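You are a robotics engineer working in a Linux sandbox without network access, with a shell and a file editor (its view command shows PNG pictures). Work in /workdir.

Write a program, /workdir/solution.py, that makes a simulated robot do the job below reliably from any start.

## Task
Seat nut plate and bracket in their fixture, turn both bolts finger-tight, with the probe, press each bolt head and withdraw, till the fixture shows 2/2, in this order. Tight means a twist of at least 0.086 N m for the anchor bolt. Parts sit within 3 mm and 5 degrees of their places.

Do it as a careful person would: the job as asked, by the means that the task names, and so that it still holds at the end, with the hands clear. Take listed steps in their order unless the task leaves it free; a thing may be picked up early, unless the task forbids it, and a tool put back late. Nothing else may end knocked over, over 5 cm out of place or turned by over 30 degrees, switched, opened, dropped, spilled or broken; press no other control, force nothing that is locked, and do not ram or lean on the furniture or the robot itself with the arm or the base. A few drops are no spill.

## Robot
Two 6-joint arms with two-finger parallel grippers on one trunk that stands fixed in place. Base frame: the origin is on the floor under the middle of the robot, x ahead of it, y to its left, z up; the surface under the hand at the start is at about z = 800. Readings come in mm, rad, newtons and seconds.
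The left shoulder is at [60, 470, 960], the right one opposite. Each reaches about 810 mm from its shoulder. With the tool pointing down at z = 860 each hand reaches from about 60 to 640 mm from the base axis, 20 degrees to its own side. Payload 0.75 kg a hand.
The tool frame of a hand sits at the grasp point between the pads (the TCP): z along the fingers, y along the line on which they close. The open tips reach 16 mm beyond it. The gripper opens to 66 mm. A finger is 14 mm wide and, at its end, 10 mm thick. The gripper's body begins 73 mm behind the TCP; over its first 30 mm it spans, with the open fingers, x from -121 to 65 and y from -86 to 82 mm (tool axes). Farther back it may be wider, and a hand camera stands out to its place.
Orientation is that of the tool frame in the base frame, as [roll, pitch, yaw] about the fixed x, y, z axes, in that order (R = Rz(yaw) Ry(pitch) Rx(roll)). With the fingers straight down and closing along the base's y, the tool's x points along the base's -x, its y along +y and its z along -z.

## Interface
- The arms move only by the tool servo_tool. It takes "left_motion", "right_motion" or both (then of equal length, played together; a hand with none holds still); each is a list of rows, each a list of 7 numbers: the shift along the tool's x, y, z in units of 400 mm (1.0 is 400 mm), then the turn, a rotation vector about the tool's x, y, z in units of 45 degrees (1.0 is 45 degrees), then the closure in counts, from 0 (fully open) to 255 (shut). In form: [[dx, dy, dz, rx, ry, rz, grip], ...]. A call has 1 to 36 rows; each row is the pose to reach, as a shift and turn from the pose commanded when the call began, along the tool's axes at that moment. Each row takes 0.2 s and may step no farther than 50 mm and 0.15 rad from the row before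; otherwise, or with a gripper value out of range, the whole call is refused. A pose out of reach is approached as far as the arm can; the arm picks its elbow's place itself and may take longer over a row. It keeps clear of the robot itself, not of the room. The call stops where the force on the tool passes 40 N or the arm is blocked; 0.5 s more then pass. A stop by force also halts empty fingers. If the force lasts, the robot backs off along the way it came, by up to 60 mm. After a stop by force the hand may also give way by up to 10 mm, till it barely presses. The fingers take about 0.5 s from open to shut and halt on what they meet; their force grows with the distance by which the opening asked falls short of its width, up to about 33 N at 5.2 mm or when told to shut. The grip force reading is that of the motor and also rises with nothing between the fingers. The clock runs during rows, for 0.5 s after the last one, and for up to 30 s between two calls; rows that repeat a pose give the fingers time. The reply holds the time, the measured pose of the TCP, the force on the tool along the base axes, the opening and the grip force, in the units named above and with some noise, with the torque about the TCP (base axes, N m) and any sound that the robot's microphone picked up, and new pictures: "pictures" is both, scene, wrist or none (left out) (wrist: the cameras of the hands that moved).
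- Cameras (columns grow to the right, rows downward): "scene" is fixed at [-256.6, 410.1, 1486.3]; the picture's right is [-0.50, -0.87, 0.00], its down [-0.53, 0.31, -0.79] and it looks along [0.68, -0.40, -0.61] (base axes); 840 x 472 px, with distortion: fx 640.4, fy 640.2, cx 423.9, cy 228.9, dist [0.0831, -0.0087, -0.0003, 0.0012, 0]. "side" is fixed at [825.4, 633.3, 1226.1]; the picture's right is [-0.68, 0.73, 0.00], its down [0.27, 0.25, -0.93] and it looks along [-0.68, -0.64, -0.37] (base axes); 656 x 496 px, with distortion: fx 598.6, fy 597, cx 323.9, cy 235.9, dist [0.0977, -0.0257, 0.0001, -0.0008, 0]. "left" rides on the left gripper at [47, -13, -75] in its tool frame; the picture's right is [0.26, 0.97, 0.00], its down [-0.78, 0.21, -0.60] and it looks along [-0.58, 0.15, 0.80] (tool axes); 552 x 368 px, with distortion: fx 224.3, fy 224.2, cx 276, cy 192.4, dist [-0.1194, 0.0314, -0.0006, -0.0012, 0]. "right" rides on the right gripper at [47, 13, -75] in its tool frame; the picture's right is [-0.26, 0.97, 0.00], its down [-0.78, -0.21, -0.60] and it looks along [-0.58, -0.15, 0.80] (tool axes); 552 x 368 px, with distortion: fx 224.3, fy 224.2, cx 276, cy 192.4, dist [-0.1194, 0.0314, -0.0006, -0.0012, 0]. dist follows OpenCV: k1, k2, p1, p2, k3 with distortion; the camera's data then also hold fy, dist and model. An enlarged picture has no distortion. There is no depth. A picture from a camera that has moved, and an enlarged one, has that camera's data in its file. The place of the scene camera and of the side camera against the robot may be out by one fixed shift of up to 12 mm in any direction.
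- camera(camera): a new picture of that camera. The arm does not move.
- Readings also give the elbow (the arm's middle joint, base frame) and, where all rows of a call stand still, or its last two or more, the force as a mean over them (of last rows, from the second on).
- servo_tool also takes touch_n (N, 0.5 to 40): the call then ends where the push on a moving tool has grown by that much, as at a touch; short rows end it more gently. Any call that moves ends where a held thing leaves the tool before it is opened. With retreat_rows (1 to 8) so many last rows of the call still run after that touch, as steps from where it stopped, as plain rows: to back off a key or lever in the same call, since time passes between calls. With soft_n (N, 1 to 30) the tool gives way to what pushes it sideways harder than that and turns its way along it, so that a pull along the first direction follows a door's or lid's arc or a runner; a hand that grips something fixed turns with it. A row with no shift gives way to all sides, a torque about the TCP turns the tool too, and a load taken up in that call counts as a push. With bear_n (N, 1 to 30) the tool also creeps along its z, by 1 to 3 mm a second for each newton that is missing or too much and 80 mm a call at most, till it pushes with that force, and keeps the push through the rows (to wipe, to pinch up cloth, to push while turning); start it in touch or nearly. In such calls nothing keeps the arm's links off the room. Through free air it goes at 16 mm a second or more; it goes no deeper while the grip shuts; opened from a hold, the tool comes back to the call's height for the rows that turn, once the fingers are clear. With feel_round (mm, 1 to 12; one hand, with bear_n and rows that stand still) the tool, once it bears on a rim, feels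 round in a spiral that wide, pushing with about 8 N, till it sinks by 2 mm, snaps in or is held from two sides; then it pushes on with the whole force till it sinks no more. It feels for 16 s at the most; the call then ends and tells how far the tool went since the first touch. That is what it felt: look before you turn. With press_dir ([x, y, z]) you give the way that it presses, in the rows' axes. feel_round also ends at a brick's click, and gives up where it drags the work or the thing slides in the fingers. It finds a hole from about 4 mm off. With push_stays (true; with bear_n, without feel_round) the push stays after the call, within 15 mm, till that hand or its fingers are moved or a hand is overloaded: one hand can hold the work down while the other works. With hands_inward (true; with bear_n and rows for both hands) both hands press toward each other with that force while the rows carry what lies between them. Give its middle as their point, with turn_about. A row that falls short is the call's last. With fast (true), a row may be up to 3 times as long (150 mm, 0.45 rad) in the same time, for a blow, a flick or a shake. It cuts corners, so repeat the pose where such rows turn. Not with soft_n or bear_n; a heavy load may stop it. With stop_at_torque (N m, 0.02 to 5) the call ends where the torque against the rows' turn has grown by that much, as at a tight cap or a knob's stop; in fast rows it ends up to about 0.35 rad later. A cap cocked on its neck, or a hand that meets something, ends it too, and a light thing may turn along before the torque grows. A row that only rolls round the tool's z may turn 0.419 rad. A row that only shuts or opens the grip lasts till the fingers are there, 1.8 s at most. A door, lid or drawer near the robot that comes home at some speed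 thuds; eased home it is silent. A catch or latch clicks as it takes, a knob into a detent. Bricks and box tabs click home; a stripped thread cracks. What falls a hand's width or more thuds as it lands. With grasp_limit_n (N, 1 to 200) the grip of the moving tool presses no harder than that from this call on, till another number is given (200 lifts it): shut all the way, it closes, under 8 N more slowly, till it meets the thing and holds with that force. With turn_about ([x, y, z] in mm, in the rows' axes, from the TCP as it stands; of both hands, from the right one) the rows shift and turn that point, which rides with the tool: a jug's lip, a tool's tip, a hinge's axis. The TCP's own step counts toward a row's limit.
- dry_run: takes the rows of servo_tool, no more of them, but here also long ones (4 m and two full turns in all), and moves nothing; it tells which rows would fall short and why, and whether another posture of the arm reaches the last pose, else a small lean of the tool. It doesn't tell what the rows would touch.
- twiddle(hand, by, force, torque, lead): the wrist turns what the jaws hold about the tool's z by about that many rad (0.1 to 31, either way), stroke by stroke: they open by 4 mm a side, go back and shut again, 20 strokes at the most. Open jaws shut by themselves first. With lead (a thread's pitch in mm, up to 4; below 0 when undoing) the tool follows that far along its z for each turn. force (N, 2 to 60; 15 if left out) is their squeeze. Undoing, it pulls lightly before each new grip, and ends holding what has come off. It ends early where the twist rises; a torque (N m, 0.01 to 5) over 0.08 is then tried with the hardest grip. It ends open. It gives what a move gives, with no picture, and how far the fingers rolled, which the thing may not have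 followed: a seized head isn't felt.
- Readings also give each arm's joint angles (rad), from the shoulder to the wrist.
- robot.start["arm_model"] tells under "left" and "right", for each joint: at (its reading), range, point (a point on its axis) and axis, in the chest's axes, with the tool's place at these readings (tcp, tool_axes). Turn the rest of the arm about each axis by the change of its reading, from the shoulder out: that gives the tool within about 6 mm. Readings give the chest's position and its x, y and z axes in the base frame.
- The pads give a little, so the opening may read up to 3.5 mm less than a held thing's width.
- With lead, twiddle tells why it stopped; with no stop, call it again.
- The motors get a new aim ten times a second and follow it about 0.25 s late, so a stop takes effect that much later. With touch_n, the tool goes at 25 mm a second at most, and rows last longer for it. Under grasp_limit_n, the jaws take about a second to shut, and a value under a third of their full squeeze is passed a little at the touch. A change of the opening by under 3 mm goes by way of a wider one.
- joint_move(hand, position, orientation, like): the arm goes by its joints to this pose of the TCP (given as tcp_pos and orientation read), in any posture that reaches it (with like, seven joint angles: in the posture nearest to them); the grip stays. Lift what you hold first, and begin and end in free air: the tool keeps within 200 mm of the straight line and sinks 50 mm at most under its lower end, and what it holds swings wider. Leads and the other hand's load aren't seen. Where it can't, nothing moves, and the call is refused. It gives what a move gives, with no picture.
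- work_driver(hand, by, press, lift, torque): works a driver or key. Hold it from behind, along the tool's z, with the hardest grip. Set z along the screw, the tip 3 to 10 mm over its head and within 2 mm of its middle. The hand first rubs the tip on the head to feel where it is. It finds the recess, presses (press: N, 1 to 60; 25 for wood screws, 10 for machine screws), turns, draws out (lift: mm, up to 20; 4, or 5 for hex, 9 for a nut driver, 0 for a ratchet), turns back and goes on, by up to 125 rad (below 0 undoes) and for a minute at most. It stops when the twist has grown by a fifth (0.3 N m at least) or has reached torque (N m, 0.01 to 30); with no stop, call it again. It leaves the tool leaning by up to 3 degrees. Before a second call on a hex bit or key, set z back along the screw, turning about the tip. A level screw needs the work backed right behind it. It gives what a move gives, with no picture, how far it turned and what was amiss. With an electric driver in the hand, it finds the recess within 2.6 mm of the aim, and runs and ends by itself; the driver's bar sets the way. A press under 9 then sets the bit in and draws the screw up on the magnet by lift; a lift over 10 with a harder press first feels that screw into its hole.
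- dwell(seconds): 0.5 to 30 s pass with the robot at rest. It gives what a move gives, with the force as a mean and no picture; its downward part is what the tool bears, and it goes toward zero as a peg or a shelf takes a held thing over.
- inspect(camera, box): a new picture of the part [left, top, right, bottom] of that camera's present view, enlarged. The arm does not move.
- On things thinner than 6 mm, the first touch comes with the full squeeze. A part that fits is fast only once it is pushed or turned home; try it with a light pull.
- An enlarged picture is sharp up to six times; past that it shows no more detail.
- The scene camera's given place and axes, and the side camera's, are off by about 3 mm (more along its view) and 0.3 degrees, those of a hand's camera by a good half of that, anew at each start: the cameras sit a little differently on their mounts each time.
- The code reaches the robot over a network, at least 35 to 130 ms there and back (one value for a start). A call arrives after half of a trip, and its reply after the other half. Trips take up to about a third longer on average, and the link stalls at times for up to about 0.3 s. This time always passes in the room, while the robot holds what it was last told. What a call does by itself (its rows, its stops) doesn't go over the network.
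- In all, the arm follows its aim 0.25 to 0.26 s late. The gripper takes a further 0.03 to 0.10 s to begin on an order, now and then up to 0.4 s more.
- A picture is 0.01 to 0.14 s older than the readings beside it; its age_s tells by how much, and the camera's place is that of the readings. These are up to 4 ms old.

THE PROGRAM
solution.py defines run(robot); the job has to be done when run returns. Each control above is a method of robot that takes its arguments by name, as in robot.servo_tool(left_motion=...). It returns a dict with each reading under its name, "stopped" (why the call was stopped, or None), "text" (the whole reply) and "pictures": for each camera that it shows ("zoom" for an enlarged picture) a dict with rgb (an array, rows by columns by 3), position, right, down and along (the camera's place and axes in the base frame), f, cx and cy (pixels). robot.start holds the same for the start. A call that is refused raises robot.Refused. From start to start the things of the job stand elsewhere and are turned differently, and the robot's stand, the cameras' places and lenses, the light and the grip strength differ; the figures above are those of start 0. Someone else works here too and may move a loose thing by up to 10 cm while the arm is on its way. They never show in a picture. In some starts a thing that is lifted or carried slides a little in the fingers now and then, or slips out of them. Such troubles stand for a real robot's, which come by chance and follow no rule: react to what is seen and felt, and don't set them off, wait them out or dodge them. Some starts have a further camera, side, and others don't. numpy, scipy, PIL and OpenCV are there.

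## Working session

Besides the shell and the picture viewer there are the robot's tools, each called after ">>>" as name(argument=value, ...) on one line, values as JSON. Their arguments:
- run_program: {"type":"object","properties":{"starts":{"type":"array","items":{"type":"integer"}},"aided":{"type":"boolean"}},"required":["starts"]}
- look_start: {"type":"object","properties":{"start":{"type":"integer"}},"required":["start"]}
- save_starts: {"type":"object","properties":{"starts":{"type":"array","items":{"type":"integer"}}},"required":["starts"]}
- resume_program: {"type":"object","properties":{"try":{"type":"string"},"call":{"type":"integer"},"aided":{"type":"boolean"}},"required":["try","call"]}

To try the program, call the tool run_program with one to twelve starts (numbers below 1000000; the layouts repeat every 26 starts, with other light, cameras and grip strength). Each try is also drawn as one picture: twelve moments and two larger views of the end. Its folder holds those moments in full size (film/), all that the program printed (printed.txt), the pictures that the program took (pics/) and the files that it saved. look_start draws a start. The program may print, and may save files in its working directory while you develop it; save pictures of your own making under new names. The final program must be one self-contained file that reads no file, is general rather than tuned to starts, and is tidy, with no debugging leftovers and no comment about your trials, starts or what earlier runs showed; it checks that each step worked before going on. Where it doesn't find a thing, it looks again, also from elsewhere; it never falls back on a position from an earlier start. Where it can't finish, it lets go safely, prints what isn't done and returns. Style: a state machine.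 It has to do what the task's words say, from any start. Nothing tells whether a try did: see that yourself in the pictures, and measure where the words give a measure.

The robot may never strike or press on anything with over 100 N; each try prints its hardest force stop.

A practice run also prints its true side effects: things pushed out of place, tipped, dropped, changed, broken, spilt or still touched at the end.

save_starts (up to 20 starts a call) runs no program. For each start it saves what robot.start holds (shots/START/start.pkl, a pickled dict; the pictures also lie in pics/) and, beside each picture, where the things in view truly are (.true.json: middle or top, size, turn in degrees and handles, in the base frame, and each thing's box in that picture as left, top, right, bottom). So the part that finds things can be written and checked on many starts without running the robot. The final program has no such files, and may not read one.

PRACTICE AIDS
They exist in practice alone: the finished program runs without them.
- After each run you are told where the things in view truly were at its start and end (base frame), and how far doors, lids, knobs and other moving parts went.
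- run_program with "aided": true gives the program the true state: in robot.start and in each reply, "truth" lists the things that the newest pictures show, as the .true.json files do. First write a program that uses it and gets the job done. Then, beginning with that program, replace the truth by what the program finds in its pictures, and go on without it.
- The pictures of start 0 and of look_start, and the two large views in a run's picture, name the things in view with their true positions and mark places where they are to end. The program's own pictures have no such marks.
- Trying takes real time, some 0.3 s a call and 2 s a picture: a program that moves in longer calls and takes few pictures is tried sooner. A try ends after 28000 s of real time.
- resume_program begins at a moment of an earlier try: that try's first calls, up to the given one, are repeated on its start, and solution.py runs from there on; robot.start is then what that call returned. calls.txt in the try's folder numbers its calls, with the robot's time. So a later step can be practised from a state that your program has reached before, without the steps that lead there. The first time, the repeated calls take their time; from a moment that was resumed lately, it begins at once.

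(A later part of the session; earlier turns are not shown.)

```bash
cd /workdir; tail -n 40 runs/031_start0/log.txt; wc -l src/*.py
```

```text
   CALIB right 0.9886781315337082
   fixture candidate [353.14 144.19 800.  ] 0.6979387565338778 0.5601155609082373
    6 fit fix sup 0.81 seen 1.00 [ 3.9   1.16  2.51  0.81 -0.21  0.18] sd [35.14 32.16 18.67  2.68  3.01  4.96]
    8 fit fix sup 0.79 seen 1.00 [ 2.97 -0.61  0.34 -0.18  0.06 -0.28] sd [2.74 3.51 4.29 0.91 0.44 0.51]
    10 fit fix sup 0.74 seen 0.95 [-3.35 -0.69 -3.79 -0.33  0.49  0.14] sd [2.64 2.8  2.61 0.52 0.42 0.4 ]
FIXTURE [357.62 138.37 799.98] ([358.0, 140.0, 844.0], -90.0, 0) 10 27.899941444396973
   CALIB left 0.9623285524574541
    14 fit fix sup 0.79 seen 0.97 [  4.1  -16.75  -0.64  -2.45  -1.48   1.46] sd [22.83 21.3   9.55  2.73  2.7   3.33]
    16 fit fix sup 0.70 seen 0.91 [-0.08 -0.76  1.25 -0.32 -0.28 -0.14] sd [1.79 1.94 1.66 0.41 0.45 0.35]
    18 fit fix sup 0.68 seen 0.94 [-0.44  0.47  0.4  -0.09  0.18  0.01] sd [1.7  1.69 1.55 0.37 0.39 0.29]
bearings True
FIXTURE [351.13 142.05 799.97] ([358.0, 140.0, 844.0], -90.0, 0) 18 53.422372341156006
Traceback (most recent call last):
  File "solution.py", line 1613, in run
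    try: test(SPY)
         ~~~~^^^^^
  File "solution.py", line 1660, in test
    H.overview=H.survey_strip()
               ~~~~~~~~~~~~~~^^
  File "solution.py", line 1478, in survey_strip
    return [self.survey_patch((20, y), (150, 90), along) for y in range(offset + 380, -420, -180)]
            ~~~~~~~~~~~~~~~~~^^^^^^^^^^^^^^^^^^^^^^^^^^^
  File "solution.py", line 1474, in survey_patch
    arm = self.go_see(middle, 130 + 3 * half[1], along=along, turned=np.sign(middle[1]) * np.pi / 2 * (half[0] > half[1]))
  File "solution.py", line 1422, in go_see
    raise Setback('no hand can get a view of the place')
<run_path>.Setback: no hand can get a view of the place

   85 src/a_geometry.py
  110 src/b_shapes.py
   94 src/c_models.py
  217 src/d_view.py
   49 src/e_linkage.py
   73 src/f_belief.py
  190 src/g_arm.py
   59 src/h_eyes.py
  131 src/i_bench.py
  300 src/j_planner.py
  258 src/k_scout.py
  134 src/l_hands.py
  106 src/m_job.py
 1806 total
```

```bash
cd /workdir; cat src/a_*.py src/b_*.py src/c_*.py
```

```text
import itertools

import cv2
import numpy as np
from scipy.spatial import ConvexHull
from scipy.spatial.transform import Rotation

DEG = np.pi / 180
X, Y, Z = np.eye(3)


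# ---------------------------------------------------------------- geometry (mm, rad, 4 x 4 poses)

def shift(*xyz):
    pose = np.eye(4)
    pose[:3, 3] = np.ravel(xyz)
    return pose


def turn(vector):
    pose = np.eye(4)
    pose[:3, :3] = cv2.Rodrigues(np.asarray(vector, float))[0]
    return pose


def frame(origin, x, y, z):
    pose = shift(origin)
    pose[:3, :3] = np.column_stack([x, y, z])
    return pose


def inverse(pose):
    back = np.eye(4)
    back[:3, :3] = pose[:3, :3].T
    back[:3, 3] = -pose[:3, :3].T @ pose[:3, 3]
    return back


def carry(pose, points):
    return np.asarray(points, float) @ pose[:3, :3].T + pose[:3, 3]


def unit(v):
    return v / np.maximum(np.linalg.norm(v, axis=-1, keepdims=True), 1e-9)


def length(v):
    return float(np.linalg.norm(v))


def rotation_vector(pose):
    return Rotation.from_matrix(pose[:3, :3]).as_rotvec()


def nudged(pose, twist):
    """The pose, shifted by twist[:3] and turned about its own origin by twist[3:], both in the outer axes."""
    moved = turn(twist[3:]) @ pose
    moved[:3, 3] = pose[:3, 3] + twist[:3]
    return moved


def twist_between(start, end):
    return np.r_[end[:3, 3] - start[:3, 3], rotation_vector(end @ inverse(start))]


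def cross_matrix(v):
    return np.array([[0, -v[2], v[1]], [v[2], 0, -v[0]], [-v[1], v[0], 0]])


def lever(arm):
    """Maps a twist about one point to the same motion about a point that lies `arm` from it."""
    matrix = np.eye(6)
    matrix[:3, 3:] = -cross_matrix(arm)
    return matrix


def spread(mm, degrees, axes=np.eye(4)):
    """The covariance of a twist, from its standard deviations along and about the axes of a pose."""
    sigma = np.r_[np.broadcast_to(mm, 3), np.broadcast_to(degrees, 3) * DEG]
    scaled = np.kron(np.eye(2), axes[:3, :3]) * sigma
    return scaled @ scaled.T


def wrapped(angle, period=2 * np.pi):
    return (angle + period / 2) % period - period / 2


# ---------------------------------------------------------------- shapes made of convex solids

class Solid:
    """A convex solid. A dark one is darker than what surrounds it; a flat mark has no sides."""

    def __init__(self, corners, dark=False, mark=False, creases=True):
        self.corners = np.asarray(corners, float)
        self.low, self.high = self.corners.min(axis=0), self.corners.max(axis=0)
        self.dark, self.mark, self.creases = dark, mark, creases
        self.hull = ConvexHull(self.corners)
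        self.planes = np.unique(self.hull.equations.round(5), axis=0)

    def distance(self, points):
        """A lower bound of each point's distance from the solid; below 0 inside it."""
        return (points @ self.planes[:, :3].T + self.planes[:, 3]).max(axis=1)

    def hides(self, eye, points, margin=-0.15):
        at_eye = self.planes[:, :3] @ eye + self.planes[:, 3] - margin
        at_point = points @ self.planes[:, :3].T + self.planes[:, 3] - margin
        with np.errstate(divide='ignore', invalid='ignore'):
            share = at_eye / (at_eye - at_point)
        enters = np.where((at_eye > 0) & (at_point <= 0), share, 0).max(axis=1)
        leaves = np.where((at_eye <= 0) & (at_point > 0), share, 1).min(axis=1)
        return (enters < leaves) & ~((at_eye > 0) & (at_point > 0)).any(axis=1)

    def edge_samples(self, step):
        """Rows of point, tangent, the two faces' normals, length, is a crease, is dark."""
        rows, normals = [], self.hull.equations[:, :3]
        for face, others in enumerate(self.hull.neighbors):
            for other in others[others > face]:
                bend = normals[face] @ normals[other]
                a, b = self.corners[np.intersect1d(self.hull.simplices[face], self.hull.simplices[other])]
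                if bend > 0.9998 or length(b - a) < 0.3:
                    continue
                count = max(1, round(length(b - a) / step))
                for share in (np.arange(count) + 0.5) / count:
                    rows.append(np.r_[a + share * (b - a), unit(b - a), normals[face], normals[other],
                                      length(b - a) / count, self.creases and bend < 0.8, self.dark])
        return np.array(rows)


def box(x, y, z, **kind):
    return Solid(list(itertools.product(sorted(x), sorted(y), sorted(z))), **kind)


def prism(outline, z, **kind):
    return Solid([(x, y, level) for x, y in outline for level in z], **kind)


def lathe(profile, at=(0, 0), sides=28, **kind):
    """A solid of revolution from (radius, height) pairs."""
    angles = np.arange(sides) * 2 * np.pi / sides
    return Solid([(at[0] + r * np.cos(a), at[1] + r * np.sin(a), z) for r, z in profile for a in angles], **kind)


def disc(radius, z, at=(0, 0), **kind):
    return lathe([(radius, z - 0.05), (radius, z + 0.05)], at, sides=16, mark=True, **kind)


def rounded(half_x, half_y, radius):
    arc = np.linspace(0, np.pi / 2, 4)
    return [(sx * (half_x - radius + radius * np.cos(a)), sy * (half_y - radius + radius * np.sin(a)))
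            for sx in (-1, 1) for sy in (-1, 1) for a in arc]


class Shape:
    """A rigid thing, with samples along its edges. It looks the same after each `period` about its z; 0: at any turn."""

    def __init__(self, solids, step, period=2 * np.pi):
        self.solids = [solid for solid in solids if not solid.mark]
        self.corners = np.vstack([solid.corners for solid in self.solids])
        self.low, self.high = self.corners.min(axis=0), self.corners.max(axis=0)
        self.middle, self.radius = (self.low + self.high) / 2, length(self.high - self.low) / 2
        self.period, self.grain = period, float(np.clip(self.radius / 35, 0.6, 2))
        kept = []
        for solid in solids:
            rows = solid.edge_samples(step)
            point, first, second = rows[:, :3], rows[:, 6:9], rows[:, 9:12]
            others = [other for other in self.solids if other is not solid]
            if solid.mark:
                rows = rows[~self.covers(others, point + 0.3 * (first + second))]
            elif others:
                a, b, both = (self.covers(others, point + 0.2 * v) for v in (first - second, second - first, first + second))
                rows = rows[~((a | b) & ~both | a & b)]
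            kept.append(rows)
        self.edges = np.vstack(kept)
        self.cloud = self.edges[np.unique(np.round(self.edges[:, :3] / 7), axis=0, return_index=True)[1], :3]

    @staticmethod
    def covers(solids, points):
        return np.any([solid.distance(points) < 0 for solid in solids], axis=0)

    def hides(self, eye, points, margin=-0.15):
        return np.any([solid.hides(eye, points, margin) for solid in self.solids], axis=0)

    def distance(self, points):
        return np.min([solid.distance(points) for solid in self.solids], axis=0)

    def visible_edges(self, eye):
        """Points, tangents, outward directions, lengths and darkness of the edges that face the eye."""
        edges = self.edges
        sight = eye - edges[:, :3]
        first, second = (edges[:, 6:9] * sight).sum(axis=1) > 0, (edges[:, 9:12] * sight).sum(axis=1) > 0
        outline = first != second
        keep = outline | first & second & (edges[:, 13] > 0)
        keep[keep] = ~self.hides(eye, edges[keep, :3])
        edges = edges[keep]
        return edges[:, :3], edges[:, 3:6], edges[:, 6:9] + edges[:, 9:12], edges[:, 12], edges[:, 14] * outline[keep]


# ---------------------------------------------------------------- the things of the job, each standing on z = 0

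TABLE = 800.0
DECK, REST = 12.0, 26.0                         # heights of the fixture's plate and of the bracket's rests
NEST_X, HOLE_Y = -17.8, 30.0                    # the two bolt holes, on the fixture
PINS, PIN_HEIGHT = ((-25.9, 70.0), (-7.9, -70.0)), 16.8
BRACKET_X, SHEET = -10.8, 2.2                   # the seated bracket's origin, and its thickness
SHANK, BOLT_TOP, PITCH = 16.0, 26.0, 1.5
BOLT_STARTED, BOLT_HOME = 24.0, 14.0            # height of a bolt's tip as it stands in its nut, and when it is tight
PROBE_CAP, SOCKET = 168.0, 5.5                  # the middle of the probe's cap, and how far its end goes over a head
SCREEN = ((38.8, 50.0, 82.4), (38.8, -50.0, 82.4), (38.8, -50.0, 60.5), (38.8, 50.0, 60.5))


def fixture_shape(loaded=False):
    solids = [box((-67.3, 67.3), (-105, 105), (0, DECK)), box((38.8, 66), (-59.3, 59.3), (DECK, 87)),
              box((-61.4, -50.5), (-55, 55), (DECK - 0.05, DECK + 0.05), dark=True, mark=True),
              box((38.75, 38.85), (-50, 50), (60.5, 82.4), dark=True, mark=True)]
    black = dict(dark=True, creases=False)
    for side, pin in zip((1, -1), PINS):
        solids += [lathe([(4, REST), (4, REST + 11), (1.8, REST + PIN_HEIGHT)], pin, 16)]
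        solids += [lathe([(5, DECK), (5, DECK + 1)], (x, side * 95.2), 16, **black) for x in (-57.6, 57.6)]
        if not loaded:
            solids += [lathe([(10.8, DECK), (10.8, REST - 0.4)], pin, dark=True),
                       box((NEST_X - 16.7, NEST_X + 16.7), (side * 50.9, side * 55.7), (DECK, 18.8), **black)]
            solids += [box((NEST_X + k * 12.9, NEST_X + k * 16.7), (side * 34.4, side * 50.9), (DECK, 18.8), **black)
                       for k in (1, -1)]
    return Shape(solids, 3)


def bracket_shape():
    half = [(-31, 73), (-19, 85), (28, 85), (31, 82)]
    solids = [prism(half + [(x, -y) for x, y in half], (0, SHEET))]
    solids += [Solid([(x, side * y, z) for x in (28, 31) for side in (1, -1) for y, z in outline])
               for outline in (((80, SHEET), (80, 13.6), (40, 19.7)), ((40, 19.69), (24, 37.8)))]
    solids += [disc(6.3, SHEET, (NEST_X - BRACKET_X, y)) for y in (-HOLE_Y, HOLE_Y)]
    solids += [disc(4.8, SHEET, (x - BRACKET_X, y)) for x, y in PINS]
    solids += [box((-21, 28), (y - 1.9, y + 1.9), (SHEET - 0.05, SHEET + 0.05), mark=True) for y in (-52.2, 0, 52.2)]
    solids += [Solid([(x + e, y, 24.4 + z) for e in (-0.05, 0.05) for y, z in rounded(13, 5.4, 4.5)], mark=True)
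               for x in (28, 31)]
    return Shape(solids, 3)


def finger_shape(gap, whole=False):
    """Both fingers, in the tool's frame: their tapering ends, or the whole of them."""
    levels = [((8.7, -1.3), (0, 1.7), 15.5), ((18.8, -19.4), (5, 24.4), -36)]
    levels += [((28, -28), (5, 25.7), -50), ((28, -28), (5, 25.7), -70)] if whole else []
    return Shape([Solid([(x, side * (gap / 2 + y), z) for xs, ys, z in levels for x in xs for y in ys],
                        dark=True, creases=False) for side in (1, -1)], 30 if whole else 1.5)


FIXTURE, LOADED_FIXTURE, BRACKET = fixture_shape(), fixture_shape(loaded=True), bracket_shape()
PLATE = Shape([prism(rounded(11.9, 50, 2.5), (0, 14))] + [disc(6.1, 14, (0, y)) for y in (-HOLE_Y, HOLE_Y)], 2.5, np.pi)
BOLT = Shape([lathe([(4.2, 0), (4.9, 0.8), (4.9, SHANK)], sides=20),
              lathe([(11, SHANK), (11, SHANK + 1.2), (7.5, SHANK + 2.3)]),
              lathe([(8.08, SHANK + 1.8), (8.08, BOLT_TOP - 0.5)], sides=6)], 1.2, np.pi / 3)
PROBE = Shape([lathe([(13, 0), (13, 26), (9, 30)], dark=True), lathe([(9, 30), (9, 42)], dark=True),
               lathe([(9.3, 42), (9.3, 57)]), lathe([(9, 57), (9, 68)], dark=True),
               lathe([(10.5, 68), (17, 79), (17, 85)]), lathe([(16, 85), (16, 153)], dark=True),
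               lathe([(17, 153), (17, 176), (14, 180)])], 3, 0)
HOLDER = Shape([box((-35, 35), (-35, 35), (0, 7.8), dark=True), lathe([(21.1, 7.8), (21.1, 58.3)]), disc(17.3, 58.3),
                box((-33.3, -23.1), (-20, 20), (7.75, 7.85), mark=True)], 3)
BLOCK = Shape([prism(rounded(16, 40, 3), (0, 21.8))] + [disc(5.8, 21.8, (0, y), dark=True) for y in (-22, 22)], 2.5, np.pi)

# the tilts at which the round things can rest
BOLT_ON_TIP, BOLT_HEAD_UP, BOLT_HEAD_DOWN, BOLT_ON_HEAD = np.array([0, 68, 112, 180]) * DEG
STANCES = {BOLT: (BOLT_ON_TIP, BOLT_HEAD_UP, BOLT_HEAD_DOWN, BOLT_ON_HEAD), PROBE: (0, 88.5 * DEG)}


def unspun(shape, pose, like):
    """A round thing's pose, turned about its own z to come nearest to another pose."""
    axes = pose[:3, :3].T @ like[:3, :3]
    return pose @ turn(Z * np.arctan2(axes[1, 0] - axes[0, 1], axes[0, 0] + axes[1, 1])) if shape in STANCES else pose


def resting(shape, x, y, heading=0.0, tilt=0.0, level=TABLE):
    """A thing's pose on the bench, its middle at x, y and its z tilted toward the heading."""
    pose = turn(Z * heading) @ turn(Y * tilt)
    middle = carry(pose, shape.middle)
    return shift(x - middle[0], y - middle[1], level - carry(pose, shape.corners)[:, 2].min()) @ pose


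def tilt_of(pose):
    return float(np.arccos(np.clip(pose[2, 2], -1, 1)))


def nearest_stance(pose):
    return min(STANCES[BOLT], key=lambda tilt: abs(tilt - tilt_of(pose)))


def heading_of(pose):
    """Where a tilted thing's z points, or an upright one's x."""
    return float(np.arctan2(*pose[1::-1, 2 if 20 * DEG < tilt_of(pose) < 160 * DEG else 0]))
```

```bash
cd /workdir; cat src/d_*.py src/e_*.py src/f_*.py
```

```text
# ---------------------------------------------------------------- pictures and fitting shapes to them

class Fit:
    """A pose found in a picture, how much of the shape's outline supports it, and how well it is pinned down."""

    def __init__(self, pose, support=0.0, seen=0.0, information=np.zeros((6, 6))):
        self.pose, self.support, self.seen, self.information = pose, support, seen, information

    @property
    def merit(self):
        return self.support - 0.3 * max(0.7 - self.seen, 0)


class View:
    """An undistorted picture, its camera's pose, and what is known to block its sight."""

    def __init__(self, picture, camera=None):
        self.rgb = np.ascontiguousarray(picture['rgb'])
        self.f, self.centre = picture['f'], np.array([picture['cx'], picture['cy']])
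        self.size = np.array(self.rgb.shape[1::-1])
        self.camera = self.given_camera(picture) if camera is None else camera
        self.blockers, self.source, self.original, self.mask = [], None, None, None
        self._slopes, self._responses = {}, {}

    @staticmethod
    def given_camera(picture):
        camera = frame(picture['position'], picture['right'], picture['down'], picture['along'])
        return shift(camera[:3, 3]) @ turn(rotation_vector(camera))

    @property
    def eye(self):
        return self.camera[:3, 3]

    def project(self, points):
        local = carry(inverse(self.camera), points)
        return self.centre + self.f * local[..., :2] / np.maximum(local[..., 2:], 1e-3)

    def ray(self, pixel):
        flat = (np.asarray(pixel, float) - self.centre) / self.f
        return np.concatenate([flat, np.ones_like(flat[..., :1])], axis=-1) @ self.camera[:3, :3].T

    def on_level(self, pixel, z):
        ray = self.ray(pixel)
        return self.eye + ray * (z - self.eye[2]) / ray[..., 2:]

    def scale(self, point):
        """Pixels to the millimetre at a point."""
        return self.f / max((point - self.eye) @ self.camera[:3, 2], 10.0)

    def shows(self, points, border=2):
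        points = np.atleast_2d(points)
        pixels = self.project(points)
        shown = ((pixels > border) & (pixels < self.size - 1 - border)).all(axis=1)
        if self.original is not None:
            shown[shown] = self.original.shows(points[shown], border)
        for shape, pose, margin in self.blockers:
            back = inverse(pose)
            shown[shown] = ~shape.hides(carry(back, self.eye), carry(back, points[shown]), margin)
        return shown

    def from_above(self, points, border, scale):
        """The bench around some points as a camera in the same place would show it if it looked straight down."""
        height = self.eye[2] - TABLE
        low, high = (points[:, :2].min(axis=0) - border - self.eye[:2]), (points[:, :2].max(axis=0) + border - self.eye[:2])
        width, depth = ((high - low) * scale).astype(int)
        top = View(dict(rgb=np.zeros((depth, width, 3), np.uint8), f=scale * height, cx=-low[0] * scale, cy=high[1] * scale),
                   frame(self.eye, X, -Y, -Z))
        ground = top.on_level(np.dstack(np.meshgrid(np.arange(width), np.arange(depth))), TABLE)
        smooth = cv2.GaussianBlur(self.rgb, (0, 0), max(0.35 * self.scale(points.mean(axis=0)) / scale, 0.3))
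        top.rgb = cv2.remap(smooth, self.project(ground).astype(np.float32), None, cv2.INTER_LINEAR,
                            borderMode=cv2.BORDER_REPLICATE)
        top.original, top.mask = self, np.zeros((depth, width), np.uint8)
        corners = np.array([(3, 3), (self.size[0] - 4, 3), self.size - 4, (3, self.size[1] - 4)])
        cv2.fillConvexPoly(top.mask, top.project(self.eye + self.ray(corners)).clip(-9999, 9999).astype(np.int32), 1)
        return top

    def pass_over(self, shape, pose, whole):
        """Keeps a known thing out of searches: all that it covers, or just its edges."""
        if whole:
            for solid in shape.solids:
                hull = cv2.convexHull(self.project(carry(pose, solid.corners)).clip(-9999, 9999).astype(np.int32))
                cv2.fillConvexPoly(self.mask, hull, 0)
        for pixel in self.project(carry(pose, shape.visible_edges(carry(inverse(pose), self.eye))[0])).clip(-9999, 9999):
            cv2.circle(self.mask, pixel.astype(int).tolist(), int(2.5 * self.scale(pose[:3, 3])), 0, -1)

    def outline(self, shape, pose):
        """The shape's visible edge samples: points, pixels, outward normals, weights, darkness; and their share."""
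        points, tangents, outward, lengths, dark = shape.visible_edges(carry(inverse(pose), self.eye))
        points, tangents, outward = carry(pose, points), tangents @ pose[:3, :3].T, outward @ pose[:3, :3].T
        pixels = self.project(points)
        along = self.project(points + 0.1 * tangents) - pixels
        normals = unit(along[:, ::-1] * [1, -1])
        normals *= np.where(((self.project(points + 0.1 * outward) - pixels) * normals).sum(axis=1) < 0, -1, 1)[:, None]
        weights = lengths * np.linalg.norm(np.cross(tangents, unit(points - self.eye)), axis=1)
        shown = self.shows(points)
        return (points[shown], pixels[shown], normals[shown], weights[shown], dark[shown],
                weights[shown].sum() / max(weights.sum(), 1e-9))

    def slopes(self, blur):
        if blur not in self._slopes:
            smooth = cv2.GaussianBlur(np.sqrt(self.rgb.astype(np.float32) + 12) * 22, (0, 0), blur)
            self._slopes[blur] = [cv2.Scharr(smooth, cv2.CV_32F, *order, scale=(blur + 0.6) / 32) for order in ((1, 0), (0, 1))]
        return self._slopes[blur]

    @staticmethod
    def edge_strength(dx, dy, nx, ny):
        """How strongly the colour changes across a direction and not along it, and whether it gets lighter."""
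        across, along = dx * nx + dy * ny, dx * ny - dy * nx
        strength = np.sqrt((across ** 2).mean(axis=-1)) - np.sqrt((along ** 2).mean(axis=-1))
        return np.maximum(strength, 0), across.sum(axis=-1) > 0

    def responses(self, shrink):
        """Edge maps for 16 signed directions, on a picture made smaller by `shrink`."""
        if shrink not in self._responses:
            dx, dy = (slope[::shrink, ::shrink] for slope in self.slopes(max(0.8, 0.5 * shrink)))
            rising, falling = [], []
            for angle in np.arange(8) * np.pi / 8:
                strength, lighter = self.edge_strength(dx, dy, np.float32(np.cos(angle)), np.float32(np.sin(angle)))
                strength = strength ** 2 / (strength ** 2 + 20) * (1 if self.mask is None else self.mask[::shrink, ::shrink])
                for maps, side in ((rising, lighter), (falling, ~lighter)):
                    wide = cv2.dilate(strength * side, np.ones((3, 3), np.uint8))
                    maps.append(0.5 * (wide + strength * side))
            self._responses[shrink] = rising + falling
        return self._responses[shrink]

    def search(self, shape, poses, reach, level=False):
        """Tries each pose at every shift in the picture of up to `reach` mm; gives the best of each, best first."""
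        scale = self.scale(carry(poses[0], shape.middle))
        shrink = int(np.clip(round(shape.grain * scale), 1, 8))
        radius = int(min(reach * scale, self.size.max()) / shrink) + 1
        signed = [np.pad(m, radius + 1) for m in self.responses(shrink)]
        either = [np.maximum(a, b) for a, b in zip(signed[:8], signed[8:])] * 2
        found, width = [], 2 * radius + 1
        for pose in poses:
            _, pixels, normals, weights, dark, share = self.outline(shape, pose)
            if len(pixels) < 8:
                continue
            total = np.zeros((width, width), np.float32)
            bins = np.round(np.arctan2(normals[:, 1], normals[:, 0]) * 8 / np.pi).astype(int) % 16
            for (u, v), index, weight, is_dark in zip(np.round(pixels / shrink).astype(int) + 1, bins, weights, dark):
                total += (signed if is_dark else either)[index][v:v + width, u:u + width] * np.float32(weight)
            _, best, _, place = cv2.minMaxLoc(total)
            middle = carry(pose, shape.middle)
            pixel = self.project(middle) + (np.array(place) - radius) * shrink
            moved = self.on_level(pixel, middle[2]) if level else self.eye + unit(self.ray(pixel)) * length(middle - self.eye)
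            found.append(Fit(shift(moved - middle) @ pose, best / weights.sum(), share))
        return sorted(found, key=lambda fit: -fit.support)

    def edges_near(self, pixels, normals, dark, reach):
        """The edges within `reach` pixels of each sample, along its normal: their offsets and strengths."""
        blur = 0.8 if reach < 8 else 1.3
        steps = np.arange(-np.ceil(reach) - 1, np.ceil(reach) + 1.5)
        grid = (pixels[:, None] + normals[:, None] * steps[:, None]).astype(np.float32)
        dx, dy = (cv2.remap(slope, grid, None, cv2.INTER_LINEAR) for slope in self.slopes(blur))
        strength, lighter = self.edge_strength(dx, dy, normals[:, 0, None, None], normals[:, 1, None, None])
        strength = strength * (lighter | (dark[:, None] == 0))
        before, here, after = strength[:, :-2], strength[:, 1:-1], strength[:, 2:]
        offsets = steps[1:-1] + 0.5 * (after - before) / np.maximum(2 * here - before - after, 1e-6)
        peak = (here >= before) & (here > after)
        return np.where(peak, offsets, 0), np.where(peak, here, 0)

    def refine(self, shape, pose, expected, doubt, reach=2.5):
        """Pulls a pose onto the edges within `reach` mm, held to the expected pose as far as its covariance says."""
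        scale = self.scale(carry(pose, shape.middle))
        prior, tight = np.linalg.inv(doubt), max(0.8, 0.2 * scale)
        for width in np.geomspace(max(reach * scale / 1.5, tight), tight, 5):
            points, pixels, normals, weights, dark, share = self.outline(shape, pose)
            if len(points) < 8:
                return Fit(pose)
            offsets, strengths = self.edges_near(pixels, normals, dark, 2.5 * width)
            sure = strengths ** 2 / (strengths ** 2 + 12)
            local = carry(inverse(self.camera), points)
            pull = np.c_[normals, -(normals * local[:, :2]).sum(axis=1) / local[:, 2]] * self.f / local[:, 2:]
            pull = pull @ self.camera[:3, :3].T
            jacobian = np.c_[pull, np.cross(points - pose[:3, 3], pull)]
            twist, error = np.zeros(6), twist_between(expected, pose)
            for _ in range(5):
                near = np.exp(-0.5 * ((offsets - (jacobian @ twist)[:, None]) / width) ** 2)
                votes = sure * (strengths + 10) / 20 * near
                trust = votes.sum(axis=1) / (votes.sum(axis=1) + 0.15)
                target = (votes * offsets).sum(axis=1) / (votes.sum(axis=1) + 1e-9)
                weight = trust * weights / weights.sum() * min(60, weights.sum() * scale / 8) / width ** 2
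                information = jacobian.T @ (jacobian * weight[:, None])
                twist = np.linalg.solve(information + prior, jacobian.T @ (weight * target) - prior @ error)
            pose = nudged(pose, twist)
        near = np.exp(-0.5 * ((offsets - (jacobian @ twist)[:, None]) / (1.3 * width)) ** 2)
        return Fit(pose, float((sure * near).max(axis=1) @ weights / weights.sum()), share, information)

    def locate(self, shape, expected, doubt):
        """The best fit of a shape within its doubt: straight from the expected pose, or after a search around it."""
        about_middle = lever(expected[:3, :3] @ shape.middle)
        sigma = np.sqrt(np.diag(about_middle @ doubt @ about_middle.T))
        axis = expected[:3, 2]
        spin = min(2.5 * np.sqrt(axis @ doubt[3:, 3:] @ axis), shape.period / 2)
        reach = 3 * sigma[:3].max()
        fits = [self.refine(shape, expected, expected, doubt, np.clip(reach / 2, 1.2, 3))]
        if reach > 2.5 or spin * shape.radius > 2.5:
            count = int(spin * shape.radius / 3)
            turned = [expected @ turn(Z * angle) for angle in np.arange(-count, count + 1) * spin / (count + 0.5)]
            rough = self.search(shape, turned, reach + 1)
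            fits += [self.refine(shape, fit.pose, expected, doubt, 2.4 * shape.grain) for fit in rough[:2]]

        def merit(fit):
            twist = twist_between(expected, fit.pose)
            return fit.support - 0.002 * twist @ np.linalg.solve(doubt, twist)
        best = max(fits, key=merit)
        return self.refine(shape, best.pose, expected, doubt, 1.2) if merit(best) > 0.8 * best.support else Fit(expected)

    def agree(self, other, shape, fit, doubt):
        """Takes a fit in this picture to another picture and back; gives the pose and support that both bear out."""
        apart = spread(1.0, 0.4)
        there = other.locate(shape, fit.pose, np.linalg.inv(np.linalg.inv(doubt) + fit.information) + apart)
        back = self.refine(shape, there.pose, there.pose, np.linalg.inv(np.linalg.inv(doubt) + there.information) + apart, 1.5)
        support = min(there.support, back.support) * 0.6 + max(there.support, back.support) * 0.4
        return Fit(nudged(there.pose, twist_between(there.pose, back.pose) / 2), support, (there.seen + back.seen) / 2)


# ---------------------------------------------------------------- one arm's links and joints

class Linkage:
    """Shoulder turn, shoulder lift, elbow, forearm roll, wrist bend and tool roll; the elbow points up."""
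    UPPER, FORE, HAND, KINK = 305.85, 300.0, 199.7, 0.196

    def __init__(self, start, side):
        model = start['arm_model'][side]
        self.shoulder = np.round(np.add(start['chest position'], model['point'][1]))
        mirror = np.sign(model['axis'][0][2])
        self.senses = np.array([mirror, 1, 1, mirror, 1, mirror])
        self.low, self.high = np.sort(np.delete(model['range'], 2, axis=0).T * self.senses, axis=0)

    def frames(self, q):
        """For each joint a frame whose origin lies on its axis, and last the tool's."""
        steps = (turn(Z * q[0]), turn(Y * (q[1] + self.KINK)), shift(Z * self.UPPER) @ turn(Y * (q[2] - self.KINK)),
                 turn(Z * q[3]), shift(Z * self.FORE) @ turn(Y * q[4]), turn(Z * q[5]), shift(Z * self.HAND))
        return list(itertools.accumulate(steps, np.matmul, initial=shift(self.shoulder)))[1:]

    def tool(self, q):
        return self.frames(q)[-1]

    def jacobian(self, q):
        *joints, tool = self.frames(q)
        axes = np.array([joint[:3, column] for joint, column in zip(joints, (2, 1, 1, 2, 1, 2))])
        return np.c_[np.cross(axes, [tool[:3, 3] - joint[:3, 3] for joint in joints]), axes].T

    def to_wrist(self, poses):
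        return poses[..., :3, 3] - self.HAND * poses[..., :3, 2] - self.shoulder

    def spare_reach(self, poses):
        return self.UPPER + self.FORE - np.linalg.norm(self.to_wrist(poses), axis=-1)

    def solve(self, poses, spare=1.0):
        """The joint angles for poses; where one is too far, the wrist is drawn back toward the shoulder."""
        x, y, z = np.moveaxis(self.to_wrist(poses), -1, 0)
        span = np.clip(np.sqrt(x * x + y * y + z * z), 50, self.UPPER + self.FORE - spare)
        bend = np.arccos((span ** 2 - self.UPPER ** 2 - self.FORE ** 2) / (2 * self.UPPER * self.FORE))
        heading = np.arctan2(y, x)
        lift = np.arctan2(np.hypot(x, y), z) - np.arctan2(self.FORE * np.sin(bend), self.UPPER + self.FORE * np.cos(bend))
        (cos_h, cos_p), (sin_h, sin_p) = np.cos([heading, lift + bend]), np.sin([heading, lift + bend])
        rows = np.moveaxis(poses[..., :3, :3], (-2, -1), (0, 1))
        outward = cos_h * rows[0] + sin_h * rows[1]
        forearm = sin_p * outward + cos_p * rows[2]
        roll = np.arctan2(cos_h * rows[1, 2] - sin_h * rows[0, 2], cos_p * outward[2] - sin_p * rows[2, 2])
        return np.stack([heading, lift - self.KINK, bend + self.KINK, roll, np.arccos(np.clip(forearm[2], -1, 1)),
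                         np.arctan2(forearm[1], -forearm[0])], axis=-1)


# ---------------------------------------------------------------- what is believed, and how surely

class Belief:
    """One Kalman filter over the joints' offsets, the cameras' mounts and the things' poses: six numbers a part."""

    def __init__(self):
        self.parts, self.covariance = [], np.zeros((0, 0))

    def block(self, part):
        if part not in self.parts:
            self.parts.append(part)
            self.covariance = np.pad(self.covariance, (0, 6))
        return slice(6 * self.parts.index(part), 6 * self.parts.index(part) + 6)

    def reset(self, part, doubt):
        block = self.block(part)
        self.covariance[block], self.covariance[:, block] = 0, 0
        self.covariance[block, block] = doubt

    def loosen(self, part, doubt):
        block = self.block(part)
        self.covariance[block, block] += doubt

    def reading(self, links):
        matrix = np.zeros((6, len(self.covariance)))
        for part, link in links:
            matrix[:, self.block(part)] += link
        return matrix

    def doubt(self, links):
        matrix = self.reading(links)
        return matrix @ self.covariance @ matrix.T

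    def learn(self, links, doubt, twist, information):
        """Takes in that a fit, begun with this doubt, moved by this twist and gained this information."""
        gain = self.covariance @ self.reading(links).T @ np.linalg.inv(doubt)
        self.covariance -= gain @ (doubt - np.linalg.inv(np.linalg.inv(doubt) + information)) @ gain.T
        self.covariance = (self.covariance + self.covariance.T) / 2
        for part, correction in zip(self.parts, (gain @ twist).reshape(-1, 6)):
            part.correct(correction)


class Body:
    """Something with an estimated pose: in the base frame, or in the frame of the hand that it rides on."""

    def __init__(self, name, shape=None):
        self.name, self.shape, self.local, self.rider = name, shape, None, None
        self.examined, self.last_seen = False, None

    @property
    def found(self):
        return self.local is not None

    @property
    def pose(self):
        return self.local if self.rider is None else self.rider.pose @ self.local

    @property
    def middle(self):
        return carry(self.pose, self.shape.middle)

    def correct(self, twist):
        self.local = nudged(self.local, twist)

    def links(self, point):
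        """How the errors of the filter's parts move a point that is fixed to this body."""
        if self.rider is None:
            return [(self, lever(point - self.pose[:3, 3]))]
        tool = self.rider.pose
        return [(self, lever(point - self.pose[:3, 3]) @ np.kron(np.eye(2), tool[:3, :3])),
                (self.rider, lever(point - tool[:3, 3]) @ self.rider.jacobian)]
```

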